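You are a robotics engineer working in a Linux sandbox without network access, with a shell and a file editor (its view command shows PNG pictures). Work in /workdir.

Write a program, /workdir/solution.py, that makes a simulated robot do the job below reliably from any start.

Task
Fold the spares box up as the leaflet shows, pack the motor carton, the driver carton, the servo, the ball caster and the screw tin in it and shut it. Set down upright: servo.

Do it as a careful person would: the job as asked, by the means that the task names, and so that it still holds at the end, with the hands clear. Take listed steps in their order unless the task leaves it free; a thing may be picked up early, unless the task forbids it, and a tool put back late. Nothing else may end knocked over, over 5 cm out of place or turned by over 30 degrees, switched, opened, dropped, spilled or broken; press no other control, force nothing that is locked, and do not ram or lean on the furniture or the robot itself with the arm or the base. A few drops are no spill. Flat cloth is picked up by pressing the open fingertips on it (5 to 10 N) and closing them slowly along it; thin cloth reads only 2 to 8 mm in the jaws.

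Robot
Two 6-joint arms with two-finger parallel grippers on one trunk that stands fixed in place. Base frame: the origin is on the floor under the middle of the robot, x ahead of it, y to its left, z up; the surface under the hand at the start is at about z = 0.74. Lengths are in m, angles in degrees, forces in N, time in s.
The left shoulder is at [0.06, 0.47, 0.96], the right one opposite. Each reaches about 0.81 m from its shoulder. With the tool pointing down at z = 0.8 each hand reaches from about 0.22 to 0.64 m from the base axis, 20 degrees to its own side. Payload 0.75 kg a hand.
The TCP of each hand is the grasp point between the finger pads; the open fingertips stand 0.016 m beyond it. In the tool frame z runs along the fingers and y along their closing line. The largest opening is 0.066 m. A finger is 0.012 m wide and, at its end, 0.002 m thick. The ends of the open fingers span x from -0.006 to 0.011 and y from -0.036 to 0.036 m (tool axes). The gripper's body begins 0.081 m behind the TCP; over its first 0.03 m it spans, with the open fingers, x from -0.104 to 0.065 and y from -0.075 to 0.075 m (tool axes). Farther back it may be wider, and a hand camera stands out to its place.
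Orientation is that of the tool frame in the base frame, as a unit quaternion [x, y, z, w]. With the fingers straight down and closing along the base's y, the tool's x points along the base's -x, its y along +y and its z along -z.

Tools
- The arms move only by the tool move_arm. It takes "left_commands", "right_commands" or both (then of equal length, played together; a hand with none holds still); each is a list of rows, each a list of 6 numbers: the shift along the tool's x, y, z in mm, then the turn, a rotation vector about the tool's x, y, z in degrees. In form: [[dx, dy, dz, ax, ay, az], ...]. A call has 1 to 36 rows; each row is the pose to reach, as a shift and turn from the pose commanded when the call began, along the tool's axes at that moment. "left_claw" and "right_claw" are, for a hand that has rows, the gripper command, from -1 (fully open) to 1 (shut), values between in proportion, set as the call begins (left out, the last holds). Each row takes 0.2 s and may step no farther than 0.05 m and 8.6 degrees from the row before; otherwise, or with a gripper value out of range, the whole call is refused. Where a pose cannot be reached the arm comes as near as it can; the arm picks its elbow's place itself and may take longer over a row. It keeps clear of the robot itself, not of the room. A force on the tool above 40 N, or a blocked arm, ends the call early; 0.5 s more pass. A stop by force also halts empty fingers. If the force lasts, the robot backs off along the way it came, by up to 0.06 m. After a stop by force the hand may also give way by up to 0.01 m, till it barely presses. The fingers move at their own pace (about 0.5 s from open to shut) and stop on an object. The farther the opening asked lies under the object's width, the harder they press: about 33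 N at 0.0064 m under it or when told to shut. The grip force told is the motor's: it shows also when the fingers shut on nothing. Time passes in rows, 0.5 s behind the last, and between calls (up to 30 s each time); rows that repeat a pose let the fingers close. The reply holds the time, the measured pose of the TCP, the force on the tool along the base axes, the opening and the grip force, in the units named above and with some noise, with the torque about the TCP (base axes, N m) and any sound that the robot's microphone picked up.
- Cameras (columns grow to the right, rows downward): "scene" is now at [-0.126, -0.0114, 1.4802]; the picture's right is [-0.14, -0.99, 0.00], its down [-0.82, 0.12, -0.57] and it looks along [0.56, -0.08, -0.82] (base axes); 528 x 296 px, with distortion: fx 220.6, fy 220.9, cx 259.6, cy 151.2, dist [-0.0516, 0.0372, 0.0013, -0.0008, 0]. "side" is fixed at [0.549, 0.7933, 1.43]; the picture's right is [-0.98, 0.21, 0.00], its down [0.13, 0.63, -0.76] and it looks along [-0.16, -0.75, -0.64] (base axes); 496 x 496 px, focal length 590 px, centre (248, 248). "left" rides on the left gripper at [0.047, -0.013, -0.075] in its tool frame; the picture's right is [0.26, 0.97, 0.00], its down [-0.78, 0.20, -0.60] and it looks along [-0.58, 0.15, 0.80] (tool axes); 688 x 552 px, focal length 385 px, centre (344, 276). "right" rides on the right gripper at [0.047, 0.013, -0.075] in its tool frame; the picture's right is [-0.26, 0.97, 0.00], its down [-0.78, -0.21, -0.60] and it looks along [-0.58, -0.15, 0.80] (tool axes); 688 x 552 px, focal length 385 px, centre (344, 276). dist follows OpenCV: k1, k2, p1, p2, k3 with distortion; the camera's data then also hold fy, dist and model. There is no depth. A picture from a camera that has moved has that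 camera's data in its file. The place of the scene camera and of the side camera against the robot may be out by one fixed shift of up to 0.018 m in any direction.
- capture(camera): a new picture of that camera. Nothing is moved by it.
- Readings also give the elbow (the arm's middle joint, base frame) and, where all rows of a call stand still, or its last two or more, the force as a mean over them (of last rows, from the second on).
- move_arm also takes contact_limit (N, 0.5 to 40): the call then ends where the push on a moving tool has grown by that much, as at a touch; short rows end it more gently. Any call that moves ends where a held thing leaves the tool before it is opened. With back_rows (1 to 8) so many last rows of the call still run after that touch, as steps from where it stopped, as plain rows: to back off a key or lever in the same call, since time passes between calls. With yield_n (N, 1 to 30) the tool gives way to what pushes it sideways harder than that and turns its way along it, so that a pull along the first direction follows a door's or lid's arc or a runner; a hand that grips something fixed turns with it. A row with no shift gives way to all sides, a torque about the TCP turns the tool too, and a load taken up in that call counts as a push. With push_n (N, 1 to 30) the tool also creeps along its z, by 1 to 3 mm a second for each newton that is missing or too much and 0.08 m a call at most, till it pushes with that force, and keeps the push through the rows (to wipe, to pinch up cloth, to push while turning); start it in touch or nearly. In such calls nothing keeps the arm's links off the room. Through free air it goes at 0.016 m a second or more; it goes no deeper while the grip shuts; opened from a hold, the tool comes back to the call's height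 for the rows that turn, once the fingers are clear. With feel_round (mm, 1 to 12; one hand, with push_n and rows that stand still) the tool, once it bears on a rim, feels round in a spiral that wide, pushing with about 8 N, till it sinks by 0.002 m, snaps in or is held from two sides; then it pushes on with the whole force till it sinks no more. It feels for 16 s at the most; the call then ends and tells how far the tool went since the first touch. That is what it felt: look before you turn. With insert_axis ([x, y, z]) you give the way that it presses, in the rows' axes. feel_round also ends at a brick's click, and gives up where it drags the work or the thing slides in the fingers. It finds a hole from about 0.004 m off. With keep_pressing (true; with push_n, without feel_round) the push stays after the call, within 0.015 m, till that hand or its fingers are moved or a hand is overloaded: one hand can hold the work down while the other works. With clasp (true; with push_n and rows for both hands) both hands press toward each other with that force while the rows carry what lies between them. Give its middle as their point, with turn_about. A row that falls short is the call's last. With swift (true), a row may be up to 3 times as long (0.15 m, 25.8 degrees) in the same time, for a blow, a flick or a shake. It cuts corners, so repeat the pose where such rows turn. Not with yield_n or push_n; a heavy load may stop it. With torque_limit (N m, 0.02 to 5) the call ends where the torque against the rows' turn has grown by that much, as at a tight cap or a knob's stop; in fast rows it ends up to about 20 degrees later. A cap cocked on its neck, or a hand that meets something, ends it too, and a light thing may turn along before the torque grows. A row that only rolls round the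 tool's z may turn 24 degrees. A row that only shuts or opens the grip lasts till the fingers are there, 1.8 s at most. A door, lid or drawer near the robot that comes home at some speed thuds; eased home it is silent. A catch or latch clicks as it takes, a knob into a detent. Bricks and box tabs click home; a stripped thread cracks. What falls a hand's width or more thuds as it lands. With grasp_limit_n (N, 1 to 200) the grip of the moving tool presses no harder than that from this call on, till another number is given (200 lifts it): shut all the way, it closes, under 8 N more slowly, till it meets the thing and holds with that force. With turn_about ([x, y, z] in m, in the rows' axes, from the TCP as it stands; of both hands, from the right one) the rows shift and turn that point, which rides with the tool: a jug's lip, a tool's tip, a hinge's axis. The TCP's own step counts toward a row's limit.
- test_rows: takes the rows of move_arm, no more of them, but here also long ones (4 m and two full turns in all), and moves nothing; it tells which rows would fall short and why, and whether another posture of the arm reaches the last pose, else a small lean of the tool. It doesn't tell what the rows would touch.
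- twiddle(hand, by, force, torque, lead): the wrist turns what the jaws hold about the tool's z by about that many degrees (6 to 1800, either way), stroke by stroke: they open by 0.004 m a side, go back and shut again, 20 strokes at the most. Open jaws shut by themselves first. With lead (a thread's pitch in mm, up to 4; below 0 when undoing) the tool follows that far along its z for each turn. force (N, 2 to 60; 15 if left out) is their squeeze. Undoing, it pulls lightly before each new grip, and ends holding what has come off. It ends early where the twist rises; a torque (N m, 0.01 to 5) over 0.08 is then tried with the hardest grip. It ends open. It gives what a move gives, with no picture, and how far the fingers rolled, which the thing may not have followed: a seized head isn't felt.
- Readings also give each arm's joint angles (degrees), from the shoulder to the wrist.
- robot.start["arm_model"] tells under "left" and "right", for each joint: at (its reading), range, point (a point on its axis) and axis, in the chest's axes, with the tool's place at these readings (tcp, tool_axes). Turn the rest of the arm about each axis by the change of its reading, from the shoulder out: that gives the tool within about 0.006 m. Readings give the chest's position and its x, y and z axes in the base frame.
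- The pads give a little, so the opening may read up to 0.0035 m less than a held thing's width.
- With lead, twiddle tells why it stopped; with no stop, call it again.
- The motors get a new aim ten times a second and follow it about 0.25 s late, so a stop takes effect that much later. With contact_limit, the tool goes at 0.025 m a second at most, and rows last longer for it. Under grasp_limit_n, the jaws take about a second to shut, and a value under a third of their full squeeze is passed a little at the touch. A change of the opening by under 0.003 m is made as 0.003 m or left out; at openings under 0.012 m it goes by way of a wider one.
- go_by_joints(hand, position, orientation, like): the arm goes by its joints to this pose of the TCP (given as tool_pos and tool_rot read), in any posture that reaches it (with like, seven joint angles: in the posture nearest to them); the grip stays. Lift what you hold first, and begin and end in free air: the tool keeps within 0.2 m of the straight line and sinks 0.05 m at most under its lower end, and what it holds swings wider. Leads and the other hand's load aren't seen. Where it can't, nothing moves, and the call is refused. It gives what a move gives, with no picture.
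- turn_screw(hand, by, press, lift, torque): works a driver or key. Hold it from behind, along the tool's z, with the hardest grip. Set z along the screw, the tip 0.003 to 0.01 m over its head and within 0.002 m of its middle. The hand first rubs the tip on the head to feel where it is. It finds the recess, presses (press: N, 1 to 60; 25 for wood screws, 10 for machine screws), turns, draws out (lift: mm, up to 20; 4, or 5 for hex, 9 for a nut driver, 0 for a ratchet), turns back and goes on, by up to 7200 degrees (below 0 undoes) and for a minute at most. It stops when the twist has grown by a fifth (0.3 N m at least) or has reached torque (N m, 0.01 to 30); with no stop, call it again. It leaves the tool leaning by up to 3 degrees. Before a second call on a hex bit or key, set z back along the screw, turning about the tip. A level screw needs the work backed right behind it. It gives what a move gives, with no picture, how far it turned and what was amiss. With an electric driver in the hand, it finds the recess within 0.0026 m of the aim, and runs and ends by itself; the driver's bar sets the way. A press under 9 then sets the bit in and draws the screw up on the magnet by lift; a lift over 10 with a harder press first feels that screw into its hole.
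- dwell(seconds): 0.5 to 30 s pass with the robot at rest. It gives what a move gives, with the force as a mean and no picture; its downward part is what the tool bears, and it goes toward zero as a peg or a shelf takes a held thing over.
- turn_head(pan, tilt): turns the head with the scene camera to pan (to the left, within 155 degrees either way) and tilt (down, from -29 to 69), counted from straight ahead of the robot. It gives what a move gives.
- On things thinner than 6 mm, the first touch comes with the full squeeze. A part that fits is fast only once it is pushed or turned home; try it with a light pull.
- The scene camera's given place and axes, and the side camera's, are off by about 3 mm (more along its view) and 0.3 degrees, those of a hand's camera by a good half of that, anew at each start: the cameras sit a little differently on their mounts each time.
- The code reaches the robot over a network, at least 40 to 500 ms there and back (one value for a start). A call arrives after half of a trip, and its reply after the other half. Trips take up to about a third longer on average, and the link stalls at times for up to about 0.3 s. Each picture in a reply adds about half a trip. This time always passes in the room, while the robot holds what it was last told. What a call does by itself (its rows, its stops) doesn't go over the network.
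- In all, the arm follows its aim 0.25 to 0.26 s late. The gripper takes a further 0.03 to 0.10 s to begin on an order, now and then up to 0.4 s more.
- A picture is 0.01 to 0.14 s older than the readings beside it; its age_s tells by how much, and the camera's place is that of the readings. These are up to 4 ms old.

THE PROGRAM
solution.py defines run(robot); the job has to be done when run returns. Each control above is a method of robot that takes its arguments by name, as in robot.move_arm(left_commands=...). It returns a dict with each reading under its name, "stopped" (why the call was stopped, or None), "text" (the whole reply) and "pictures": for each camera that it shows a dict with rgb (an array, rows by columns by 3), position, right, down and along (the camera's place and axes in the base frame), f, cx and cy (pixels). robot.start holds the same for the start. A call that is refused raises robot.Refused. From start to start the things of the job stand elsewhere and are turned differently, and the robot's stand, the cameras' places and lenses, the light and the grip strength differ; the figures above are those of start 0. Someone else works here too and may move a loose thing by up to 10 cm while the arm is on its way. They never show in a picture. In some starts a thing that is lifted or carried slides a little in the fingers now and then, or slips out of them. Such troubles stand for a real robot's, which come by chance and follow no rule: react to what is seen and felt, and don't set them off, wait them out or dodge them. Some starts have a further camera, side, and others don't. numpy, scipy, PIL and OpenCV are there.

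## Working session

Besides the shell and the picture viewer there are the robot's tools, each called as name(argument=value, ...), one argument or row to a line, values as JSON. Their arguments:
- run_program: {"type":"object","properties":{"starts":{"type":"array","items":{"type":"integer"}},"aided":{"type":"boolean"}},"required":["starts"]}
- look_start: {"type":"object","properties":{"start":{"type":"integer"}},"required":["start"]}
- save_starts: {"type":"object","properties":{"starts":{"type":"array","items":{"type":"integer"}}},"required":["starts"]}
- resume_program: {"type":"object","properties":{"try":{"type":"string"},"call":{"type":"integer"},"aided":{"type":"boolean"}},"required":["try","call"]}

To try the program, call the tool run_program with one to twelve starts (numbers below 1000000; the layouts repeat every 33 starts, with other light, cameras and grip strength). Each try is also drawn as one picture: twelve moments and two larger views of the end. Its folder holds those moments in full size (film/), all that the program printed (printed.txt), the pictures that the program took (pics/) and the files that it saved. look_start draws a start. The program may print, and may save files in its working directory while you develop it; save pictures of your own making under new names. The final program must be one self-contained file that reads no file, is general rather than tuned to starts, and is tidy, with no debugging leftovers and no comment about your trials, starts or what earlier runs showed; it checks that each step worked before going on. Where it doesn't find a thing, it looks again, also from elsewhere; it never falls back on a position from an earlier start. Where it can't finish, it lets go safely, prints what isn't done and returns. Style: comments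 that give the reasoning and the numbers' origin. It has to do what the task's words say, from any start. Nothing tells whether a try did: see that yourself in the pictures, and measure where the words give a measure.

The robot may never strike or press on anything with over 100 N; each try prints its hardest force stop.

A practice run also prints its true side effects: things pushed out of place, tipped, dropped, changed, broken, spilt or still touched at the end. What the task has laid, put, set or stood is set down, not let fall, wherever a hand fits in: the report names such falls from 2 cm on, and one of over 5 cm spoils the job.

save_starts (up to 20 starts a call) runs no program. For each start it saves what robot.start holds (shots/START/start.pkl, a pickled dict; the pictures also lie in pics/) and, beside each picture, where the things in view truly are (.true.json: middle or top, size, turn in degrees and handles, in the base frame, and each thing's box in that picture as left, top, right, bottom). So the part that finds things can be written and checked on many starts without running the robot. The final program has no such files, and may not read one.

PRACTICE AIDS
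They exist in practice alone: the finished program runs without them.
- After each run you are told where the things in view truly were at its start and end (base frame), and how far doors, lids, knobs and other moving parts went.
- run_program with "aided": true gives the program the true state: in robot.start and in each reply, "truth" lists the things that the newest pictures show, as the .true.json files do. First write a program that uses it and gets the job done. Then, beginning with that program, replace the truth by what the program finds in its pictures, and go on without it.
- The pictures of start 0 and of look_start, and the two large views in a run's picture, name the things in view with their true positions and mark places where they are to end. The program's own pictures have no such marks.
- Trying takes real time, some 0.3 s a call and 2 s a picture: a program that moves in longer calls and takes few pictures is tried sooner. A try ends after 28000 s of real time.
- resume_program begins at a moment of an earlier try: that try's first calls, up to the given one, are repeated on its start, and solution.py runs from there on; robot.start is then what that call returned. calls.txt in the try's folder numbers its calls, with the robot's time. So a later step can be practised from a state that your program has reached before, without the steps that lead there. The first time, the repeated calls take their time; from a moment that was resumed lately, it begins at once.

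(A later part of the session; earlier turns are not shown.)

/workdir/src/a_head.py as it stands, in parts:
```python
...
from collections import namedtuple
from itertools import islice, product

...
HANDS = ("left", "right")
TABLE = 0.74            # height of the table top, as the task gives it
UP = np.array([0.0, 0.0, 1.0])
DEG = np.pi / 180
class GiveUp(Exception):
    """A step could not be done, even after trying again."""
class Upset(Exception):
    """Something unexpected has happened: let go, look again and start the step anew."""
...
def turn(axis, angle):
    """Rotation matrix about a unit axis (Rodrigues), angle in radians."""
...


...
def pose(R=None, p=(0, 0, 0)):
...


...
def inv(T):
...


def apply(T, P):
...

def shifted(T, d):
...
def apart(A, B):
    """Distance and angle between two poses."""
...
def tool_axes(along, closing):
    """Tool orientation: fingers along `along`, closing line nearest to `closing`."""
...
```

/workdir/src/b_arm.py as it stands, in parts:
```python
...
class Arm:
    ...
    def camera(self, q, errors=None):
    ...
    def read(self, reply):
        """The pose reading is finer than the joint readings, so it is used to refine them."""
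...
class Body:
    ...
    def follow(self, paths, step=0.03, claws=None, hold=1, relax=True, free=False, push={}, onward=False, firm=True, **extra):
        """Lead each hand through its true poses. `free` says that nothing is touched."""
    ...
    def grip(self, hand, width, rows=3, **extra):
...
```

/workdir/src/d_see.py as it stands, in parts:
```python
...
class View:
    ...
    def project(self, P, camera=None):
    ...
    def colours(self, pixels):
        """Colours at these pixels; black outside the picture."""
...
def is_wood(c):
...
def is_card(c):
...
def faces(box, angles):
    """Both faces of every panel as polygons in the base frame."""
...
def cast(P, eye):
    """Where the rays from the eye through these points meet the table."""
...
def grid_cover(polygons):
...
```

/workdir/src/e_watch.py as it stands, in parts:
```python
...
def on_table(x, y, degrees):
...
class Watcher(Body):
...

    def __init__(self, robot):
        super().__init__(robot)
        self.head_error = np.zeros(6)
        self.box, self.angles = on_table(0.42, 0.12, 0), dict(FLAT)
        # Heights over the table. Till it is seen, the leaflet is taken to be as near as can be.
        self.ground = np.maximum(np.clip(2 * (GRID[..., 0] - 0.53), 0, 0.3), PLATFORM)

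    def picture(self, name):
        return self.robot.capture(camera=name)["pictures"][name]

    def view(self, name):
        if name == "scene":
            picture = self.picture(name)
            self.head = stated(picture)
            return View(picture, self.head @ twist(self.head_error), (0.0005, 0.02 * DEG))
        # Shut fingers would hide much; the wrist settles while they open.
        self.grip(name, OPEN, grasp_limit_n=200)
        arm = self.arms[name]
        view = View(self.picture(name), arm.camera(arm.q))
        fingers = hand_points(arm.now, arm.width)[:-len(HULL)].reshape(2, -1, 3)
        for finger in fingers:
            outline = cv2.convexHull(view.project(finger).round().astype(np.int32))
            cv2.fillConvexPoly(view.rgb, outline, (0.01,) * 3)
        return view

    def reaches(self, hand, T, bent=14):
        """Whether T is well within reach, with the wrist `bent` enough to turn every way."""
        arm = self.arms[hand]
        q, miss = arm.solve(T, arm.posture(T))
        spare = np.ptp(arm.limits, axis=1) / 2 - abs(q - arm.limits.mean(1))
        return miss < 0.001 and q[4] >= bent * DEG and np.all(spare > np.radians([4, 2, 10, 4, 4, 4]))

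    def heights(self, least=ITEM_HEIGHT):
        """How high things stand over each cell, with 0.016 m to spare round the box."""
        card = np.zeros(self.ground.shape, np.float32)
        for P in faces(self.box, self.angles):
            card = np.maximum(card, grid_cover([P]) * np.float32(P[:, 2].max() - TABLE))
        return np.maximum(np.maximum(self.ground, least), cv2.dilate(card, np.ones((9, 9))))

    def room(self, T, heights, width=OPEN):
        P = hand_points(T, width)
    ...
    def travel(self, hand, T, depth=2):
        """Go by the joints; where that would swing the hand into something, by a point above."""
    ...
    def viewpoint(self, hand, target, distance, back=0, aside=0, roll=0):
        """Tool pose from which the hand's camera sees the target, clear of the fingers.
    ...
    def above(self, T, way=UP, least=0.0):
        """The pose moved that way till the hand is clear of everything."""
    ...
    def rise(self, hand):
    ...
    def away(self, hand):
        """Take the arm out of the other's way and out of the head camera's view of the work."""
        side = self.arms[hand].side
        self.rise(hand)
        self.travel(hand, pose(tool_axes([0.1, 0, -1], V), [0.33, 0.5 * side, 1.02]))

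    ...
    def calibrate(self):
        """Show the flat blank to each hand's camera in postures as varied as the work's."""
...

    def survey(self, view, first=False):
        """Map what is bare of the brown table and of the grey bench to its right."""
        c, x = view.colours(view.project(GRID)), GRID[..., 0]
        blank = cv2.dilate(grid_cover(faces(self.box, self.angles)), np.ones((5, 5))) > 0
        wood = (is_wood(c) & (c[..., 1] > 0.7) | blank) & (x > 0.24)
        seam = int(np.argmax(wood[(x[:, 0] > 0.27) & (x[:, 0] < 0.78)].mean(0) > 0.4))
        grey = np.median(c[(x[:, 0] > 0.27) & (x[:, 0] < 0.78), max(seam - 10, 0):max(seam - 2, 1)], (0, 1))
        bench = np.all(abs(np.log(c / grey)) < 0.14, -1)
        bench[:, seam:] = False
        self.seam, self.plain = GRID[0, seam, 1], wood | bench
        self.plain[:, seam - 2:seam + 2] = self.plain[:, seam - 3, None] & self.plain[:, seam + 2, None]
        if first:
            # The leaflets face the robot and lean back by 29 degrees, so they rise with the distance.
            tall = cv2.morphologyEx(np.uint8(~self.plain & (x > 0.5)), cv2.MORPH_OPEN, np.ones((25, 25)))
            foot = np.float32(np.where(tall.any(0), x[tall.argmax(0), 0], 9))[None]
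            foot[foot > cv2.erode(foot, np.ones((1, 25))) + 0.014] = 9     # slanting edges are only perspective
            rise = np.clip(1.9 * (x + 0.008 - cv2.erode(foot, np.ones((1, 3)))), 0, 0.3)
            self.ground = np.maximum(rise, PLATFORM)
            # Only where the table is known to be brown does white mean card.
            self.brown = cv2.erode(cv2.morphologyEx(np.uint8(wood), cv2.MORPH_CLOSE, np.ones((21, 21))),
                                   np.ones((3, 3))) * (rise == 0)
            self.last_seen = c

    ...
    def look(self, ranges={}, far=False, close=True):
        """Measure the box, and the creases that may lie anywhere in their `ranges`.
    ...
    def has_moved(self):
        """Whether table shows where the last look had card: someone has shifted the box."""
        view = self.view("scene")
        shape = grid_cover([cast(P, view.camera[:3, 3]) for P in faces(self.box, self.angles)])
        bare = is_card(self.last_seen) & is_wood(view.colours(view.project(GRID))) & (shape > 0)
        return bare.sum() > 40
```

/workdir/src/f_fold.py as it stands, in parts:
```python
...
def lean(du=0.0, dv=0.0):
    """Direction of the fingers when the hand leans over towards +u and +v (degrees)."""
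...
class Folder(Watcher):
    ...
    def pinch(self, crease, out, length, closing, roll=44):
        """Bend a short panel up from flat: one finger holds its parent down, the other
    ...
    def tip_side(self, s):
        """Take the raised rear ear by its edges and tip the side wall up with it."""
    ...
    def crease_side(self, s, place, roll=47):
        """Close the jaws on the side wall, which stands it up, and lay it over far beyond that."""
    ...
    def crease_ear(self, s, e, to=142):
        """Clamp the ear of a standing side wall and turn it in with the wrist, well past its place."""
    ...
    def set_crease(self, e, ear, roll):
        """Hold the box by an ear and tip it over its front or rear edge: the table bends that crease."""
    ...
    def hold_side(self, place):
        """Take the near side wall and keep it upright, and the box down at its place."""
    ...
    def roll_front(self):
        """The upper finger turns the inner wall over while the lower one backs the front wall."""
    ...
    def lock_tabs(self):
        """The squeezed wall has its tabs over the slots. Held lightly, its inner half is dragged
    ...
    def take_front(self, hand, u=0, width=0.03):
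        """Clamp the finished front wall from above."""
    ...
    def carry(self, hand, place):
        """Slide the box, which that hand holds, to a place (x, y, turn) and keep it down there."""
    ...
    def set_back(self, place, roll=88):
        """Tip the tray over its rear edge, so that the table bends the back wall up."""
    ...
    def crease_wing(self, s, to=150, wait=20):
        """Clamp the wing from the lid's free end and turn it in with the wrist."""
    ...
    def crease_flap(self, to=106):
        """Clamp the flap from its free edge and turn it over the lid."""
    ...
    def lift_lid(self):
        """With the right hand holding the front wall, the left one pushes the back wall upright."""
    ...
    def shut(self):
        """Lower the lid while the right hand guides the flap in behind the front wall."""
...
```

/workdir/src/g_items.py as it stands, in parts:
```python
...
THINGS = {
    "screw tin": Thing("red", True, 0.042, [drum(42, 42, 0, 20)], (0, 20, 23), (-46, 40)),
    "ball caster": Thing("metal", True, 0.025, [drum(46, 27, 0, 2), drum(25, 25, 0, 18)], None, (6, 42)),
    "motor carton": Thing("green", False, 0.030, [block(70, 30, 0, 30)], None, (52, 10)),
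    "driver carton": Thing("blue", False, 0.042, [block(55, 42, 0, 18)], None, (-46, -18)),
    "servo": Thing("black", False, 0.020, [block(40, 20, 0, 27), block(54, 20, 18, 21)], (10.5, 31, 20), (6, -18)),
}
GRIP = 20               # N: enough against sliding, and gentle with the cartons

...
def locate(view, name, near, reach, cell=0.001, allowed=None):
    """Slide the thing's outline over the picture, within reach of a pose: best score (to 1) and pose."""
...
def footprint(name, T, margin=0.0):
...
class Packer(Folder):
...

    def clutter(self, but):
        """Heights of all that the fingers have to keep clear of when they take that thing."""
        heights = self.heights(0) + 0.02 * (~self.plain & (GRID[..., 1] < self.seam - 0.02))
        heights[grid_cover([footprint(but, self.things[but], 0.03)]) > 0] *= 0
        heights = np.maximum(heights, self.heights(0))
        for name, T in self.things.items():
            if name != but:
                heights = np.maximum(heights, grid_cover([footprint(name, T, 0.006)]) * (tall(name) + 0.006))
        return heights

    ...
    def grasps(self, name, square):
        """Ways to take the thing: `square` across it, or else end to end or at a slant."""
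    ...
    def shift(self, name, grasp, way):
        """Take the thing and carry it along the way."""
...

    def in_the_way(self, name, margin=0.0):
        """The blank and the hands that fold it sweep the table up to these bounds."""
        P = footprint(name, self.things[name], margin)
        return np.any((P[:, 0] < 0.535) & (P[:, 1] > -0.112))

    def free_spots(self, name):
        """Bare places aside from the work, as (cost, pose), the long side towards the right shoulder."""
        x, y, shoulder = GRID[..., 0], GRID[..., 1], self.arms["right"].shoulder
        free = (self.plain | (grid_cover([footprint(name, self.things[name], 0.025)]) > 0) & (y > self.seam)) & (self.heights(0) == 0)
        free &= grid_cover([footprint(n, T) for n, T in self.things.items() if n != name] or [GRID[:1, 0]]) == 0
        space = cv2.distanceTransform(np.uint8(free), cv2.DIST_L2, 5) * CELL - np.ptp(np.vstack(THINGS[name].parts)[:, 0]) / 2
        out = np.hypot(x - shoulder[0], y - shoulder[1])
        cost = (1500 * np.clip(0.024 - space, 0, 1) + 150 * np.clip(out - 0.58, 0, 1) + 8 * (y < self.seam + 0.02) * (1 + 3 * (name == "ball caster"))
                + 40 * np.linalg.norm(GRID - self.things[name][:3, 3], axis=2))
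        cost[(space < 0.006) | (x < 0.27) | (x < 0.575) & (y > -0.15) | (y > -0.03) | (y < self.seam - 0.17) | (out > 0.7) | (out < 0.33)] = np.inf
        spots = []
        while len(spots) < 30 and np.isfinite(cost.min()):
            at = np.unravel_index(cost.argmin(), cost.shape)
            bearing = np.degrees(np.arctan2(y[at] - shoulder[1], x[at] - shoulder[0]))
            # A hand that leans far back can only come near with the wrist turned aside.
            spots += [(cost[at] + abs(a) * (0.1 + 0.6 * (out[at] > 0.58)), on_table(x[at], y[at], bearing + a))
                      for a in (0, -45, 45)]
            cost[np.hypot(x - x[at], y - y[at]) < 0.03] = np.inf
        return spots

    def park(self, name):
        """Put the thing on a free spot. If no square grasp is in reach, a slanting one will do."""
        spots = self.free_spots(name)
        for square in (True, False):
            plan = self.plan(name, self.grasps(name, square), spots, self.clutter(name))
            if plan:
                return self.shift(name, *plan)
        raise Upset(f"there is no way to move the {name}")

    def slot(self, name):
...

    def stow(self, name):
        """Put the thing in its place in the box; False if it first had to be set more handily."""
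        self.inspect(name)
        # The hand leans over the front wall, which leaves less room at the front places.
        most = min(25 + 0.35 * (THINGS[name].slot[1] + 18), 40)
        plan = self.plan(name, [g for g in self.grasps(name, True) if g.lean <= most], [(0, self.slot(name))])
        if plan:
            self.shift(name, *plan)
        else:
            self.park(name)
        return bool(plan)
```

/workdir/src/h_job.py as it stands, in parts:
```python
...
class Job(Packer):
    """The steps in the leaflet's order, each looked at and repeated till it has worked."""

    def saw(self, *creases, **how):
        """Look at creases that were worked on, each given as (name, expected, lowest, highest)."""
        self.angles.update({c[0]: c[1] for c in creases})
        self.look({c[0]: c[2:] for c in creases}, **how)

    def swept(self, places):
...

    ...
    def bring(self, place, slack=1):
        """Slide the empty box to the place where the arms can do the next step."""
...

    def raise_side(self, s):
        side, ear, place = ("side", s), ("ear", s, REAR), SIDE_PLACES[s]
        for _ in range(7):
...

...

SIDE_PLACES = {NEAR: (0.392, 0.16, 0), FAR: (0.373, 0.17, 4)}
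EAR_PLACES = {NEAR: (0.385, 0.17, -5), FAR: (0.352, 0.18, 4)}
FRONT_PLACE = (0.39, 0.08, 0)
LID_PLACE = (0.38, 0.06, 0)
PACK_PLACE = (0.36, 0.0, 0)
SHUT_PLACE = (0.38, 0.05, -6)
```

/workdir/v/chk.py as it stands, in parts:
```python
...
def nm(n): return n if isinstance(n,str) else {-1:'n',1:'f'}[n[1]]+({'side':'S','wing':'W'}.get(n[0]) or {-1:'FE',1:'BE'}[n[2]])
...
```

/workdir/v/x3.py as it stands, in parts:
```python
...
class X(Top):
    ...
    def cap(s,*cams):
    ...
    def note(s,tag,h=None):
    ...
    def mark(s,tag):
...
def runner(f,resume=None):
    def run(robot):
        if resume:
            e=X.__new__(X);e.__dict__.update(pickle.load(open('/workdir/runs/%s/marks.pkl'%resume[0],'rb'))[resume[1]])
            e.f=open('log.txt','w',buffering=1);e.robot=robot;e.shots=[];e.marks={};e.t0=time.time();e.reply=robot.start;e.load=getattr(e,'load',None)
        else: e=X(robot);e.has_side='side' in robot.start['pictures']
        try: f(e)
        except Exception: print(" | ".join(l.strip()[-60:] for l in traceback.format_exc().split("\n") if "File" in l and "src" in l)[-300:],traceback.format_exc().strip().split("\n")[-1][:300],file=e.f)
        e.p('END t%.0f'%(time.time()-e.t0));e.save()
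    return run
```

```bash
cd /workdir; cp src/h_job.py v/h_job_old.txt; python3 - <<'E'
p='src/h_job.py';s=open(p).read()
a=s.index('    def raise_side(')
s=s[:a]+'''    # Each step below returns True if its aim is reached. If not, it does one piece of work
    # towards it and looks at the result.

    def clear_table(self):
        self.find_all(THINGS)
        # The caster goes first, to get a spot on the brown table, where it shows best.
        todo = sorted(filter(self.in_the_way, self.things), key=lambda n: n != "ball caster")
        if todo:
            self.map_table()
        for name in todo:
            self.inspect(name)
            if not self.in_the_way(name) or self.park(name):
                break
        return not todo

    def raise_side(self, s):
        side, ear, place = ("side", s), ("ear", s, REAR), SIDE_PLACES[s]
        angle, bent = self.angles[side], self.angles[ear]
        if angle > 72:
            return True
        if angle > 35:
            self.bring(place, 4)
            self.crease_side(s, place)
            self.saw((side, 78, angle - 8, 96), (ear, bent, 0, 44), far=s == FAR)
        elif bent < 12 and angle < 12:
            self.bring(place)
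            self.pinch((115.5 * s, 73.5), V, 52.7, -s * V)
            self.saw((ear, 20, 0, 36), far=s == FAR)
        else:
            self.bring(place, 2)
            self.saw((side, self.tip_side(s), angle - 4, 84), (ear, bent, 0, 44), far=s == FAR)

    def tuck_ears(self, s):
        todo = [e for e in (REAR, FRONT) if self.angles["ear", s, e] < 65]
        if not todo:
            return True
        self.bring(EAR_PLACES[s])
        along = lean(20, -42) if s == NEAR else lean(0, -40)
        closing = turn(along, 30 * DEG * (s == NEAR)) @ np.cross(Z, along)
        self.pin("right", (72, -162) if s == NEAR else (-55, -158), along, closing, force=8)
        for e in todo:
            self.crease_ear(s, e)
            self.angles["ear", s, e] = 80
        self.away("right")
        self.saw(*[(("ear", s, e), 80, 0, 96) for e in todo], (("side", s), 78, 60, 96))

    def fold_front(self):
        if self.locked:
            return True
        if self.angles["front"] < 9:
            self.bring(EAR_PLACES[NEAR])
            self.set_crease(FRONT, ("ear", NEAR, REAR), 55)
            return self.saw(("front", 19, 0, 44))
        self.bring(FRONT_PLACE)
        if self.angles["front"] < 80:
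            self.hold_side(FRONT_PLACE)
            self.roll_front()
        else:
            self.take_front("right", -20)
        self.locked = self.lock_tabs()
        self.away("right")
        self.grip("left", 0.024)
        self.angles.update({n: 89 for s in (NEAR, FAR) for n in (("side", s), ("ear", s, FRONT))})
        if self.locked:
            self.angles.update(front=90, rim=90, inner=90)
            return self.saw()
        self.saw(("front", 90, 12, 94), ("rim", 90, 0, 98), ("inner", 90, 0, 110))

    def raise_back(self):
        if self.angles["back"] + 0.75 * self.angles["lid"] > 29:
            return True
        self.bring(LID_PLACE, 3)
        self.set_back(LID_PLACE)
        self.angles.update({("ear", s, REAR): 84 for s in (NEAR, FAR)})
        self.saw(("back", 37, 0, 64), ("lid", 0, -8, 24))

    def slide(self, place):
        """Slide the tray by its front wall; the right hand keeps hold of it."""
        self.away("left")
        self.take_front("right")
        self.carry("right", place)

    def let_go(self):
        self.grip("right", 0.03)
        self.away("right")

    def fold_wing(self, s):
        if self.angles["wing", s] > 76:
            return True
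        self.slide((*LID_PLACE[:2], -20 if s == NEAR else 6))
        self.crease_wing(s)
        self.let_go()
        self.saw((("wing", s), 87, 0, 112))

    def fold_flap(self):
        if self.angles["flap"] > 40:
            return True
        self.slide((*LID_PLACE[:2], -6))
        self.crease_flap()
        self.let_go()
        self.saw(("flap", 62, 0, 72), ("back", self.angles["back"], 10, 64))

    def pack(self):
        gap, turned = apart(self.box, on_table(*PACK_PLACE))
        if not self.packed and (gap > 0.015 or turned > 6 * DEG):
            self.slide(PACK_PLACE)
            self.let_go()
            return self.saw()
        self.map_table()
        self.count_in()
        todo = [name for name in THINGS if name not in self.packed]
        missing = self.find_all(todo)
        for name in todo:
            if name not in missing and self.stow(name):
                break
        return not todo

    def close(self):
        if self.angles["back"] + self.angles["lid"] > 170:
            return True
        self.slide(SHUT_PLACE)
        self.lift_lid()
        self.shut()
        self.angles.update(back=90, lid=90)
        self.away("right")
        self.saw(("back", 90, 30, 94), ("lid", 90, 0, 94))

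    def steps(self):
        """What is to be done, the step that does it, and the creases that it works on."""
        for s, name in ((NEAR, "near"), (FAR, "far")):
            yield f"raise the {name} side wall", partial(self.raise_side, s), {("side", s): (0, 96), ("ear", s, REAR): (0, 44)}
        for s, name in ((FAR, "far"), (NEAR, "near")):
            yield f"turn the {name} ears in", partial(self.tuck_ears, s), {("ear", s, e): (0, 96) for e in (FRONT, REAR)}
        yield "roll the front wall over and lock it", self.fold_front, {"front": (0, 94), "rim": (0, 98), "inner": (0, 110)}
        yield "crease the back wall", self.raise_back, {"back": (0, 64), "lid": (-8, 24)}
        for s, name in ((NEAR, "near"), (FAR, "far")):
            yield f"crease the lid's {name} wing", partial(self.fold_wing, s), {("wing", s): (0, 112)}
        yield "crease the lid's flap", self.fold_flap, {"flap": (0, 72)}
        yield "pack the five things", self.pack, {}
        yield "shut the lid", self.close, {"back": (30, 94), "lid": (0, 94)}

    def withdraw(self):
        """Let go, without dropping a load from a height, and take both hands away."""
        arm = self.arms["right"]
        if self.load and arm.width > THINGS[self.load].width - 0.005:
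            self.put_down()
        self.load = None
        for hand in HANDS:
            self.grip(hand, min(self.arms[hand].width + 0.02, OPEN), grasp_limit_n=200)
        for hand in HANDS:
            self.away(hand)

    def insist(self, step, doubts={}, tries=8):
        """Repeat a step till it has worked. After a mishap, let go and look again first."""
        upset = False
        for _ in range(tries):
            try:
                if upset:
                    self.withdraw()
                    self.look(doubts, close=False)
                    self.look(doubts)
                    upset = False
                if step():
                    return
            except Upset as mishap:
                print("beginning the step anew:", mishap)
                self.note("UPSET %s" % mishap)
                upset = True
        raise GiveUp("the step keeps going wrong")

    def do(self, step, doubts):
        if step not in (self.pack, self.close):
            self.insist(self.clear_table, tries=14)
        self.insist(step, doubts, 20 if step == self.pack else 8)


'''+s[s.index('SIDE_PLACES = '):]
s=s.replace('''till it has worked."""

    def saw''','''till it has worked."""

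    locked = False      # whether the front wall's tabs have clicked in

    def saw''')
s+='''

def run(robot):
    job = Job(robot)
    todo = list(job.steps())
    try:
        job.calibrate()
        while todo:
            job.do(*todo[0][1:])
            todo.pop(0)
    except (GiveUp, Upset, robot.Refused) as reason:
        print(f"Giving up: {reason}. Not done:", "; ".join(step[0] for step in todo))
    try:
        job.withdraw()
    except (Upset, robot.Refused) as reason:
        print("The hands could not be taken clear:", reason)
'''
open(p,'w').write(s)
p='src/a_head.py';s=open(p).read();s=s.replace("from itertools","from functools import partial\nfrom itertools");open(p,'w').write(s)

p='src/e_watch.py';s=open(p).read()
s=s.replace("blank = cv2.dilate(grid_cover(faces(self.box, self.angles)), np.ones((5, 5))) > 0","blank = cv2.dilate(self.hidden(view), np.ones((5, 5))) > 0")
s=s.replace('''    def survey(self''','''    def hidden(self, view):
        """The cells of the table that the box hides in this view."""
        return grid_cover([cast(P, view.camera[:3, 3]) for P in faces(self.box, self.angles)])

    def survey(self''')
s=s.replace('''        shape = grid_cover([cast(P, view.camera[:3, 3]) for P in faces(self.box, self.angles)])
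        bare = is_card(self.last_seen) & is_wood(view.colours(view.project(GRID))) & (shape > 0)''','''        bare = is_card(self.last_seen) & is_wood(view.colours(view.project(GRID))) & (self.hidden(view) > 0)''')
s=s.replace('''        self.rise(hand)
        self.travel(hand, pose(tool_axes([0.1, 0, -1], V), [0.33, 0.5 * side, 1.02]))''','''        T = pose(tool_axes([0.1, 0, -1], V), [0.33, 0.5 * side, 1.02])
        if apart(T, self.arms[hand].now)[0] > 0.03:
            self.rise(hand)
            self.travel(hand, T)''')
open(p,'w').write(s)

p='src/g_items.py';s=open(p).read()
a=s.index('    def __init__(self, robot):');b=s.index('    def clutter(')
s=s[:a]+'''    def __init__(self, robot):
        super().__init__(robot)
        self.things, self.packed = {}, set()

    def map_table(self):
        for hand in HANDS:
            self.away(hand)
        self.survey(self.view("scene"))

    def find(self, name, view):
        """Find a thing in a wide view: where it was, else near there, else anywhere."""
        was = self.things.get(name)
        bench = 0.2 if was is not None else 0.03
        allowed = (self.ground == 0) & (GRID[..., 0] > 0.24) & (GRID[..., 1] > self.seam - bench)
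        allowed &= grid_cover(faces(self.box, self.angles)) == 0
        # The head's picture of a thing is some ten pixels wide; it takes less to confirm a place.
        for near, reach, least in [(was, 0.012, 0.24), (was, 0.13, 0.45)] * (was is not None) + [
                (on_table(0.48, -0.12, 0), 0.3, 0.45)]:
            score, T = locate(view, name, near, reach, 0.003, allowed)
            self.note("find %s %.2f %.2f" % (name, reach, score)) if score <= least else None
            if score > least:
                if was is None or apart(T, was)[0] > 0.009:      # a close look is more exact
                    self.things[name] = T
                return True
        return False

    def find_all(self, names):
        """Look with the head, and for what it misses with the right hand from high above."""
        self.away("right")
        view = self.view("scene")
        missing = [n for n in names if not self.find(n, view)]
        for x, y in ((0.58, -0.14), (0.38, -0.12), (0.45, 0.06), (0.5, -0.3)):
            T = self.viewpoint("right", np.array([x, y, TABLE]), 0.36) if missing else None
            if T is not None:
                self.travel("right", T)
                view = self.view("right")
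                missing = [n for n in missing if not self.find(n, view)]
        self.away("right")
        return missing

    def close_view(self, target, distance):
        self.rise("right")
        self.travel("right", self.viewpoint("right", target, distance))
        return self.view("right")

    def inspect(self, name):
        """Measure a thing from close by."""
        score, T = locate(self.close_view(self.things[name][:3, 3] + UP * 0.01, 0.22), name, self.things[name], 0.04)
        self.note("inspect %s %.2f" % (name, score))
        if score < 0.45:
            del self.things[name]
            raise Upset(f"the {name} is not where it was")
        self.things[name] = T

    def count_in(self):
        """Look into the box for what has been put there."""
        view = self.close_view(apply(self.box, [0, 0, 0.01]), 0.27)
        for name in THINGS:
            score, T = locate(view, name, self.slot(name), 0.02)
            self.note("in box %s %.2f %s %s" % (name, score, name in self.packed, ((inv(self.slot(name)) @ T)[:2, 3] * 1000).round()))

    def put_down(self):
        arm = self.arms["right"]
        self.follow({"right": [shifted(arm.now, UP * (TABLE + 0.008 - apply(arm.now, TIP)[2]))]}, contact_limit=15)

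'''+s[b:]
s=s.replace('''    def in_the_way(self, name, margin=0.0):
        """The blank and the hands that fold it sweep the table up to these bounds."""
        P = footprint(name, self.things[name], margin)
        return np.any((P[:, 0] < 0.535) & (P[:, 1] > -0.112))''','''    def in_the_way(self, name):
        P = footprint(name, self.things[name])
        return np.any((P[:, 0] < WORK_X) & (P[:, 1] > WORK_Y))''')
s=s.replace("GRIP = 20 ","WORK_X, WORK_Y = 0.535, -0.112      # the blank and the hands that fold it sweep the table up to here\nGRIP = 20 ")
s=s.replace('''        space = cv2.distanceTransform(np.uint8(free), cv2.DIST_L2, 5) * CELL - np.ptp(np.vstack(THINGS[name].parts)[:, 0]) / 2''','''        half = np.ptp(np.vstack(THINGS[name].parts)[:, 0]) / 2
        space = cv2.distanceTransform(np.uint8(free), cv2.DIST_L2, 5) * CELL - half''')
s=s.replace("(x < 0.575) & (y > -0.15)","(x < WORK_X + half + 0.016) & (y > WORK_Y - half - 0.016)")
s=s.replace('''                return self.shift(name, *plan)
        raise Upset(f"there is no way to move the {name}")''','''                self.shift(name, *plan)
                return True
        return False''')
a=s.index('    def stow(')
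s=s[:a]+'''    def stow(self, name):
        """Put the thing in its place in the box, or at least more handily; False if it cannot be moved."""
        self.inspect(name)
        # The hand leans over the front wall, which leaves less room at the front places.
        most = min(25 + 0.35 * (THINGS[name].slot[1] + 18), 40)
        plan = self.plan(name, [g for g in self.grasps(name, True) if g.lean <= most], [(0, self.slot(name))])
        if not plan:
            return self.park(name)
        self.shift(name, *plan)
        self.packed.add(name)
        return True
'''
open(p,'w').write(s)
p='v/x3.py';s=open(p).read()
s=s.replace("e.load=getattr(e,'load',None)","e.load=getattr(e,'load',None);e.clicks=getattr(e,'clicks',0);e.things=getattr(e,'things',{});e.packed=getattr(e,'packed',set())")
s+='''
def whole(e,first=0,last=99):
    if not hasattr(e,'seam'): e.calibrate();e.mark('calibrated')
    for k,(text,step,doubts) in enumerate(e.steps()):
        if first<=k<=last: e.do(step,doubts);e.mark('%d %s'%(k,text))
    e.withdraw();e.cap('side','scene');e.note('end');e.p({nm(k):round(v) for k,v in e.tang.items()})
'''
open(p,'w').write(s)
E
cat > solution.py <<'E'
import sys; sys.path.insert(0,'/workdir/v')
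from x3 import *
run=runner(whole)
E
cd v; python3 -c "from x3 import *"
```

```text
(no output)
```

run_program(
  starts=[15,13,27],
  aided=true,
)

```text
start 15: the program ran to its end; ended at 1591 s after 795 calls; force stops 0; side effects: none; picture: runs/056_start15/film.png
truly, at the start (base frame, m): spares box middle [0.398, 0.004, 0.741], turned 11.0 degrees; motor carton middle [0.591, -0.226, 0.755], turned -20.0 degrees; spares box inside top [0.398, 0.006, 0.743], turned 11.0 degrees; driver carton middle [0.447, -0.222, 0.749], turned -128.0 degrees; servo middle [0.388, -0.228, 0.755], turned -94.0 degrees; ball caster middle [0.555, -0.151, 0.751], turned -4.0 degrees; screw tin middle [0.309, -0.207, 0.75], turned -152.0 degrees; spares box back wall middle [0.38, 0.102, 0.741], turned to -0.0 degrees (shut 90.0, open 0.0); spares box left side middle [0.286, -0.017, 0.741], turned to 0.0 degrees (shut 90.0, open 0.0); spares box left back ear middle [0.268, 0.08, 0.741], turned to 0.0 degrees (shut 90.0, open 0.0); spares box front wall middle [0.417, -0.093, 0.741], turned to -0.0 degrees (shut 90.0, open 0.0); spares box right side middle [0.511, 0.026, 0.741], turned to 0.0 degrees (shut 90.0, open 0.0); spares box left front ear middle [0.305, -0.117, 0.741], turned to -0.0 degrees (shut 90.0, open 0.0); spares box lid middle [0.363, 0.194, 0.741], turned to 0.0 degrees (shut 90.0, open 0.0); spares box right back ear middle [0.492, 0.123, 0.741], turned to 0.0 degrees (shut 90.0, open 0.0); spares box wall top middle [0.422, -0.119, 0.741], turned to -0.0 degrees (shut 90.0, open 0.0)
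truly, at the end (base frame, m): green plug middle [0.281, -0.465, 0.746], turned -90.0 degrees; green lead middle [0.405, -0.467, 0.743]; yellow plug middle [0.281, -0.42, 0.746], turned -90.0 degrees; yellow lead middle [0.405, -0.422, 0.743]; orange plug middle [0.281, -0.375, 0.746], turned -90.0 degrees; orange lead middle [0.405, -0.377, 0.743]; red plug middle [0.281, -0.33, 0.746], turned -90.0 degrees; red lead middle [0.405, -0.332, 0.743]; green plug middle [0.529, -0.465, 0.746], turned -90.0 degrees; orange t-shirt middle [0.483, 0.69, 0.77], its own corners (two of the hem, then the upper outer ends) [[0.406, 0.71, 0.742], [0.472, 0.661, 0.745], [0.471, 0.604, 0.741], [0.428, 0.779, 0.741]], the middle of its top edge [0.582, 0.665, 0.749], 18% lying open; yellow plug middle [0.529, -0.42, 0.746], turned -90.0 degrees; orange plug middle [0.529, -0.375, 0.746], turned -90.0 degrees; red plug middle [0.529, -0.33, 0.746], turned -90.0 degrees; wiring chart middle [0.689, -0.675, 0.873], turned -90.0 degrees
truly, parts that move: spares box back wall turns from 90 (shut) to 0 (open) degrees: -0 at the start, -4.4 to 90.6 on the way, 90.2 at the end; spares box left side turns from 90 (shut) to 0 (open) degrees: 0 at the start, -0.1 to 132.2 on the way, 89.2 at the end; spares box left back ear turns from 90 (shut) to 0 (open) degrees: 0 at the start, 0 to 141.8 on the way, 89.7 at the end; spares box front wall turns from 90 (shut) to 0 (open) degrees: -0 at the start, -3.1 to 91.2 on the way, 89.4 at the end; spares box right side turns from 90 (shut) to 0 (open) degrees: 0 at the start, -0.1 to 131.3 on the way, 89.2 at the end; spares box left front ear turns from 90 (shut) to 0 (open) degrees: -0 at the start, -0.9 to 141.5 on the way, 89.6 at the end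; spares box lid turns from 90 (shut) to 0 (open) degrees: 0 at the start, -4.2 to 91.5 on the way, 91.5 at the end; spares box right back ear turns from 90 (shut) to 0 (open) degrees: 0 at the start, 0 to 142.9 on the way, 89.7 at the end
beginning the step anew: the motor carton is not between the fingers

start 13: the program ran to its end; ended at 1580 s after 812 calls; force stops 1, the hardest at 40 N; side effects: none; picture: runs/056_start13/film.png
truly, at the start (base frame, m): spares box middle [0.447, 0.121, 0.741], turned -12.0 degrees; motor carton middle [0.629, -0.102, 0.755], turned -132.0 degrees; spares box inside top [0.447, 0.123, 0.743], turned -12.0 degrees; driver carton middle [0.533, -0.161, 0.749], turned 87.0 degrees; servo middle [0.458, -0.131, 0.755], turned 108.0 degrees; ball caster middle [0.394, -0.17, 0.751], turned 3.0 degrees; screw tin middle [0.29, -0.064, 0.75], turned 106.0 degrees; spares box left front ear middle [0.314, 0.045, 0.741], turned to -0.0 degrees (shut 90.0, open 0.0); spares box left side middle [0.335, 0.144, 0.741], turned to 0.0 degrees (shut 90.0, open 0.0); spares box front wall middle [0.426, 0.024, 0.741], turned to -0.0 degrees (shut 90.0, open 0.0); spares box wall top middle [0.421, -0.002, 0.741], turned to -0.0 degrees (shut 90.0, open 0.0); spares box inner wall middle [0.416, -0.027, 0.741], turned to 0.0 degrees (shut 90.0, open 0.0); spares box left back ear middle [0.355, 0.241, 0.741], turned to 0.0 degrees (shut 90.0, open 0.0); red plug middle [0.331, -0.28, 0.746], turned -90.0 degrees; spares box back wall middle [0.467, 0.218, 0.741], turned to -0.0 degrees (shut 90.0, open 0.0); red lead middle [0.455, -0.282, 0.743]
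truly, at the end (base frame, m): green plug middle [0.331, -0.415, 0.746], turned -90.0 degrees; yellow plug middle [0.331, -0.37, 0.746], turned -90.0 degrees; green lead middle [0.455, -0.417, 0.743]; orange plug middle [0.331, -0.325, 0.746], turned -90.0 degrees; yellow lead middle [0.455, -0.372, 0.743]; orange lead middle [0.455, -0.327, 0.743]; red plug middle [0.331, -0.28, 0.746], turned -90.0 degrees; red lead middle [0.455, -0.282, 0.743]; green plug middle [0.579, -0.415, 0.746], turned -90.0 degrees; yellow plug middle [0.579, -0.37, 0.746], turned -90.0 degrees; orange t-shirt middle [0.533, 0.74, 0.77], its own corners (two of the hem, then the upper outer ends) [[0.455, 0.761, 0.742], [0.522, 0.711, 0.745], [0.521, 0.654, 0.741], [0.478, 0.829, 0.741]], the middle of its top edge [0.632, 0.715, 0.749], 18% lying open; orange plug middle [0.579, -0.325, 0.746], turned -90.0 degrees; red plug middle [0.579, -0.28, 0.746], turned -90.0 degrees
truly, parts that move: spares box left front ear turns from 90 (shut) to 0 (open) degrees: -0 at the start, -0.8 to 140.3 on the way, 89.6 at the end; spares box left side turns from 90 (shut) to 0 (open) degrees: 0 at the start, -0.1 to 131.9 on the way, 89.1 at the end; spares box front wall turns from 90 (shut) to 0 (open) degrees: -0 at the start, -0.4 to 91.3 on the way, 89.4 at the end; spares box wall top turns from 90 (shut) to 0 (open) degrees: -0 at the start, -0.1 to 97.8 on the way, 80.7 at the end; spares box inner wall turns from 90 (shut) to 0 (open) degrees: 0 at the start, -0.1 to 110.7 on the way, 98.2 at the end; spares box left back ear turns from 90 (shut) to 0 (open) degrees: 0 at the start, 0 to 141.7 on the way, 89.7 at the end; spares box back wall turns from 90 (shut) to 0 (open) degrees: -0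 at the start, -2.1 to 90.6 on the way, 90.2 at the end; spares box left lid wing turns from 90 (shut) to 0 (open) degrees: 0 at the start, 0 to 144.5 on the way, 87.5 at the end
beginning the step anew: the screw tin is not between the fingers
beginning the step anew: stopped in row 1 (left hand): the force on the tool passed its limit at 40 N (the readings are from after the stop); the commanded pose is now the measured one
beginning the step anew: the box has been moved

start 27: the program ran to its end; ended at 1901 s after 852 calls; force stops 1, the hardest at 40 N; side effects: none; picture: runs/056_start27/film.png
truly, at the start (base frame, m): spares box middle [0.473, 0.14, 0.741], turned -6.0 degrees; motor carton middle [0.63, -0.121, 0.755], turned 129.0 degrees; spares box inside top [0.473, 0.142, 0.743], turned -6.0 degrees; driver carton middle [0.486, -0.082, 0.749], turned 173.0 degrees; servo middle [0.456, -0.159, 0.755], turned 44.0 degrees; ball caster middle [0.281, -0.181, 0.751], turned 149.0 degrees; screw tin middle [0.361, -0.147, 0.75], turned 31.0 degrees; spares box left side middle [0.359, 0.153, 0.741], turned to 0.0 degrees (shut 90.0, open 0.0); red plug middle [0.331, -0.28, 0.746], turned -90.0 degrees; spares box left front ear middle [0.348, 0.052, 0.741], turned to -0.0 degrees (shut 90.0, open 0.0); orange plug middle [0.331, -0.325, 0.746], turned -90.0 degrees; red lead middle [0.455, -0.282, 0.743]; spares box left back ear middle [0.37, 0.251, 0.741], turned to 0.0 degrees (shut 90.0, open 0.0); orange lead middle [0.455, -0.327, 0.743]; spares box front wall middle [0.462, 0.041, 0.741], turned to -0.0 degrees (shut 90.0, open 0.0); yellow plug middle [0.331, -0.37, 0.746], turned -90.0 degrees
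truly, at the end (base frame, m): spares box middle [0.389, 0.064, 0.741], turned -9.0 degrees; motor carton middle [0.44, 0.06, 0.758], turned -98.0 degrees; spares box inside top [0.389, 0.065, 0.743], turned -9.0 degrees; driver carton middle [0.338, 0.044, 0.752], turned -98.0 degrees; servo middle [0.392, 0.041, 0.758], turned 81.0 degrees; ball caster middle [0.401, 0.102, 0.754], turned 141.0 degrees; screw tin middle [0.348, 0.108, 0.753], turned 23.0 degrees; spares box lid flap middle [0.397, 0.118, 0.93], turned to -3.0 degrees (shut 90.0, open 0.0); spares box lid middle [0.401, 0.145, 0.845], turned to 56.0 degrees (shut 90.0, open 0.0); spares box left lid wing middle [0.312, 0.141, 0.843], turned to 87.3 degrees (shut 90.0, open 0.0); spares box right lid wing middle [0.486, 0.115, 0.843], turned to 86.4 degrees (shut 90.0, open 0.0); green plug middle [0.331, -0.415, 0.746], turned -90.0 degrees; spares box left back ear middle [0.335, 0.147, 0.764], turned to 86.3 degrees (shut 90.0, open 0.0); yellow plug middle [0.331, -0.37, 0.746], turned -90.0 degrees; spares box back wall middle [0.403, 0.153, 0.759], turned to 52.0 degrees (shut 90.0, open 0.0); green lead middle [0.455, -0.417, 0.743]
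truly, parts that move: spares box left side turns from 90 (shut) to 0 (open) degrees: 0 at the start, -0.1 to 132.1 on the way, 89.1 at the end; spares box left front ear turns from 90 (shut) to 0 (open) degrees: -0 at the start, -1.4 to 141.9 on the way, 89.6 at the end; spares box left back ear turns from 90 (shut) to 0 (open) degrees: 0 at the start, 0 to 142.1 on the way, 86.3 at the end; spares box front wall turns from 90 (shut) to 0 (open) degrees: -0 at the start, -2.1 to 91 on the way, 89.4 at the end; spares box left lid wing turns from 90 (shut) to 0 (open) degrees: 0 at the start, -0.1 to 146.1 on the way, 87.3 at the end; spares box lid flap turns from 90 (shut) to 0 (open) degrees: 0 at the start, -26 to 113 on the way, -3 at the end; spares box back wall turns from 90 (shut) to 0 (open) degrees: -0 at the start, -2 to 90.6 on the way, 52 at the end; spares box lid turns from 90 (shut) to 0 (open) degrees: 0 at the start, -0.7 to 92.6 on the way, 56 at the end
beginning the step anew: the box has been moved
beginning the step anew: stopped in row 1 (right hand): the force on the tool passed its limit at 40 N (the readings are from after the stop); the commanded pose is now the measured one
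beginning the step anew: the box does not look as it should
beginning the step anew: the box does not look as it should
beginning the step anew: the box does not look as it should
beginning the step anew: the box does not look as it should
beginning the step anew: the box does not look as it should
beginning the step anew: the box does not look as it should
```

```bash
cd /workdir; cut -c1-170 runs/056_start15/log.txt | grep -v "  press" | awk 'NR>0' | sed -n '1,400p' | grep -n "" | sed -n '60,400p' | cut -d: -f2- | grep -v "^[0-9]* \(down\|shut\|pinched\|ear grip\|clamped\|held\)" | tail -150
```

```text
393 squeezed (0.395 0.080 1 t1) tip[-18, -71, 16] F[0, 2, -5] w8.5 nS=89 fS=88 rim=71 inner=109
398 slid (0.394 0.079 0) tip[-21, -72, 24] F[1, 2, 9] w9.9 rim=70
403 # heard: click, click
403 slid (0.393 0.077 0) tip[-22, -74, 19] F[2, 5, 9] w9.4 rim=82 inner=99
408 pressed (0.394 0.078 0) tip[-22, -72, 48] F[-13, -19, 6] w0.0 inner=98
417 look err(-0.3 -3.3 0.5) rim=90/81 inner=90/98 nBE=80/84 (0.391 0.078 0)
417 MARK 4 roll the front wall over and lock it t867
427 tipped (0.384 0.138 -1 t82) tip[2, 93, 154] F[0, 1, 1] w9.0 back=82 front=90 fBE=89 rim=80 inner=101
435 look err(-0.4 -4.3 0.4) rim=90/78 inner=90/101 back=34/36 lid=3/-0 (0.380 0.056 0)
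435 MARK 5 crease the back wall t910
448 wing clamp (0.383 0.058 -20) tip[-112, 202, 92] F[2, -1, 0] w1.8 back=36 front=90 fBE=85 flap=1
449 wing over (0.385 0.056 -20) tip[-64, 196, 102] F[1, 3, 1] w2.3 lid=-4 flap=-14 nW=144
460 look err(5.0 -1.2 1.2) rim=90/79 inner=90/100 back=34/37 lid=3/-2 flap=0/-3 nW=87/87 (0.386 0.057 -19)
460 MARK 6 crease the lid's near wing t970
473 wing clamp (0.377 0.057 5) tip[113, 197, 95] F[2, 0, 0] w2.1 back=37 lid=-2 flap=-3 nW=87 fW=12
474 wing over (0.380 0.058 4) tip[64, 192, 102] F[4, 0, -1] w2.1 lid=2 flap=-11 fW=146
485 look err(-0.0 -3.0 0.4) rim=90/78 inner=90/100 lid=3/-0 flap=0/-4 fW=87/87 (0.378 0.057 5)
485 MARK 7 crease the lid's far wing t1030
499 flap clamp (0.384 0.058 -6) tip[0, 243, 127] F[-5, -1, 0] w1.8 back=34 lid=-0 flap=9 fW=87
500 flap over (0.384 0.058 -6) tip[0, 214, 125] F[-2, 3, 1] w1.8 lid=2 flap=105
511 look err(-0.4 -2.7 0.3) rim=90/79 inner=90/100 back=33/35 flap=10/62 (0.381 0.058 -6)
521 flap clamp (0.383 0.058 -6) tip[-1, 247, 121] F[-1, 0, -2] w0.0 back=35 lid=-0 flap=62
522 flap over (0.384 0.057 -6) tip[1, 218, 122] F[0, 4, 1] w0.0 flap=118
533 look err(-0.7 -2.9 -0.0) rim=90/79 inner=90/100 back=36/38 flap=73/70 (0.381 0.057 -6)
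533 MARK 8 crease the lid's flap t1139
549 look err(-0.7 -3.5 0.4) rim=90/80 inner=90/99 lid=3/-0 flap=73/70 (0.360 -0.003 0)
554 in box screw tin -0.00 False [-20.  -2.] (0.363 -0.003 0) back=38 flap=70 inner=99
554 in box ball caster 0.02 False [20. -2.] (0.363 -0.003 0) 
554 in box motor carton 0.00 False [-20.  20.] (0.363 -0.003 0) 
554 in box driver carton 0.00 False [-20.  20.] (0.363 -0.003 0) 
554 in box servo 0.00 False [-20.  20.] (0.363 -0.003 0) 
559 inspect screw tin 0.85 (0.363 -0.003 0) 
562 before screw tin 0.83 1.0 (0.363 -0.003 0) 
565 got (0.363 -0.003 0) tip[-53, -200, 8] F[2, 2, 0] w40.7 
566 over (0.363 -0.003 0) tip[-47, 39, 60] F[-11, -23, 0] w40.7 
568 put (0.363 -0.003 0) tip[-47, 40, 10] F[5, 12, 2] w40.7 
576 in box screw tin 0.63 True [1. 1.] (0.363 -0.003 0) 
576 in box ball caster 0.01 False [20. -1.] (0.363 -0.003 0) 
576 in box motor carton 0.00 False [-20.  20.] (0.363 -0.003 0) 
576 in box driver carton 0.02 False [20.  1.] (0.363 -0.003 0) 
576 in box servo 0.00 False [-20.  18.] (0.363 -0.003 0) 
581 inspect ball caster 0.91 (0.363 -0.003 0) 
584 before ball caster 0.85 2.0 (0.363 -0.003 0) 
589 got (0.363 -0.003 0) tip[192, -146, 6] F[4, 3, 0] w23.7 
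590 over (0.363 -0.003 0) tip[4, 42, 61] F[-16, -26, 0] w23.7 
592 put (0.363 -0.003 0) tip[5, 42, 8] F[-8, -13, 0] w23.7 
599 in box screw tin 0.63 True [1. 1.] (0.363 -0.003 0) 
599 in box ball caster 0.63 True [-2.  6.] (0.363 -0.003 0) 
599 in box motor carton 0.00 False [-20.  20.] (0.363 -0.003 0) 
599 in box driver carton 0.02 False [20.  1.] (0.363 -0.003 0) 
599 in box servo 0.00 False [15.  7.] (0.363 -0.003 0) 
604 inspect motor carton 0.82 (0.363 -0.003 0) 
607 before motor carton 0.79 1.4 (0.363 -0.003 0) 
610 got (0.363 -0.003 0) tip[228, -220, 10] F[-16, -8, 1] w0.0 
610 UPSET the motor carton is not between the fingers (0.363 -0.003 0) 
615 look err(-1.2 -3.8 0.3) rim=90/80 inner=90/99 lid=3/-0 flap=73/70 (0.360 -0.004 0)
619 look err(-0.5 -3.0 0.5) rim=90/80 inner=90/99 lid=3/-0 flap=73/70 (0.360 -0.003 0)
624 in box screw tin 0.63 True [0. 1.] (0.363 -0.003 0) 
624 in box ball caster 0.62 True [-3.  5.] (0.363 -0.003 0) 
624 in box motor carton 0.00 False [-20.  20.] (0.363 -0.003 0) 
624 in box driver carton 0.02 False [20. -0.] (0.363 -0.003 0) 
624 in box servo 0.00 False [15.  7.] (0.363 -0.003 0) 
626 find motor carton 0.01 0.01 (0.363 -0.003 0) 
629 inspect motor carton 0.84 (0.363 -0.003 0) 
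632 before motor carton 0.60 1.0 (0.363 -0.003 0) 
636 got (0.363 -0.003 0) tip[314, -213, 14] F[-10, -5, 1] w30.6 
637 over (0.363 -0.003 0) tip[234, -244, 47] F[20, 8, -8] w30.6 
639 put (0.363 -0.003 0) tip[236, -241, 14] F[-2, 0, 0] w30.4 
646 in box screw tin 0.64 True [0. 1.] (0.363 -0.003 0) 
646 in box ball caster 0.64 True [-3.  6.] (0.363 -0.003 0) 
646 in box motor carton 0.00 False [-20.  20.] (0.363 -0.003 0) 
646 in box driver carton 0.02 False [20. -0.] (0.363 -0.003 0) 
646 in box servo 0.00 False [15.  5.] (0.363 -0.003 0) 
651 inspect motor carton 0.85 (0.363 -0.003 0) 
654 before motor carton 0.73 0.0 (0.363 -0.003 0) 
659 got (0.363 -0.003 0) tip[233, -243, 4] F[2, 1, 0] w29.4 
660 over (0.363 -0.003 0) tip[49, 10, 61] F[-16, -22, -1] w29.4 
663 put (0.363 -0.003 0) tip[51, 12, 10] F[10, 12, -1] w29.4 
671 in box screw tin 0.63 True [0. 1.] (0.363 -0.003 0) 
671 in box ball caster 0.53 True [-2.  4.] (0.363 -0.003 0) 
671 in box motor carton 0.87 True [ 3. -1.] (0.363 -0.003 0) 
671 in box driver carton 0.02 False [20. -0.] (0.363 -0.003 0) 
671 in box servo 0.18 False [-11. -20.] (0.363 -0.003 0) 
676 inspect driver carton 0.86 (0.363 -0.003 0) 
679 before driver carton 0.84 0.0 (0.363 -0.003 0) 
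682 got (0.363 -0.003 0) tip[84, -217, 7] F[1, 0, 0] w54.1 
683 over (0.363 -0.003 0) tip[100, -215, 48] F[-14, -8, 2] w54.1 
686 put (0.363 -0.003 0) tip[102, -215, 11] F[-7, -4, 4] w54.1 
693 in box screw tin 0.61 True [-1.  1.] (0.363 -0.003 0) 
693 in box ball caster 0.52 True [-3.  4.] (0.363 -0.003 0) 
693 in box motor carton 0.86 True [ 2. -1.] (0.363 -0.003 0) 
693 in box driver carton 0.03 False [20. -2.] (0.363 -0.003 0) 
693 in box servo 0.17 False [-14. -20.] (0.363 -0.003 0) 
698 inspect driver carton 0.85 (0.363 -0.003 0) 
701 before driver carton 0.85 0.0 (0.363 -0.003 0) 
704 got (0.363 -0.003 0) tip[102, -214, 8] F[-9, -5, 0] w41.2 
705 over (0.363 -0.003 0) tip[-48, -18, 64] F[-8, -15, 2] w41.2 
707 put (0.363 -0.003 0) tip[-48, -18, 10] F[-6, -9, -2] w41.2 
715 in box screw tin 0.54 True [ 2. -0.] (0.363 -0.003 0) 
715 in box ball caster 0.51 True [-2.  3.] (0.363 -0.003 0) 
715 in box motor carton 0.85 True [ 3. -2.] (0.363 -0.003 0) 
715 in box driver carton 0.83 True [2. 1.] (0.363 -0.003 0) 
715 in box servo 0.18 False [-12. -20.] (0.363 -0.003 0) 
720 inspect servo 0.74 (0.363 -0.003 0) 
723 before servo 0.85 1.4 (0.363 -0.003 0) 
726 got (0.363 -0.003 0) tip[24, -222, 7] F[-1, 0, 0] w19.1 
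727 over (0.363 -0.003 0) tip[5, -19, 62] F[-12, -19, 0] w19.1 
729 put (0.363 -0.003 0) tip[5, -19, 10] F[-10, -14, 0] w19.1 
736 in box screw tin 0.54 True [1. 1.] (0.363 -0.003 0) 
736 in box ball caster 0.33 True [1. 1.] (0.363 -0.003 0) 
736 in box motor carton 0.85 True [ 3. -1.] (0.363 -0.003 0) 
736 in box driver carton 0.84 True [1. 2.] (0.363 -0.003 0) 
736 in box servo 0.76 True [-1.  2.] (0.363 -0.003 0) 
738 MARK 9 pack the five things t1381
747 up (0.382 0.048 -6) tip[2, 62, 128] F[1, 1, 0] w0.0 lid=11 inner=100
754 stop (0.383 0.049 -6) tip[1, -82, 24] F[-1, 0, 0] w60.5 lid=12 inner=99
756 lid 56 (0.383 0.049 -6) tip[3, 59, 56] F[6, 0, -1] w59.8 back=91 lid=55 fBE=90
762 ready (0.383 0.047 -5) tip[0, -100, 53] F[-2, -2, 0] w0.0 nBE=90
770 pushed (0.383 0.047 -5) tip[-2, 51, 51] F[3, 1, 2] w59.8 
777 out (0.385 0.045 -5) tip[0, -48, 75] F[1, 1, 1] w0.0 lid=88 flap=92
783 left off (0.385 0.045 -5) tip[1, -45, 48] F[-1, -2, 1] w0.0 
790 look err(-1.2 -1.6 0.5) rim=90/80 inner=90/99 back=90/90 lid=90/92 flap=73/89 nBE=84/90 fBE=84/90 (0.381 0.046 -5)
790 MARK 10 shut the lid t1464
795 end (0.385 0.045 -5) fS=89
795 {'back': 90, 'nS': 89, 'nBE': 90, 'front': 89, 'fS': 89, 'nFE': 90, 'lid': 92, 'fBE': 90, 'rim': 80, 'flap': 89, 'nW': 88, 'fW': 88, 'inner': 99, 'fFE': 90}
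795 END t1468
```

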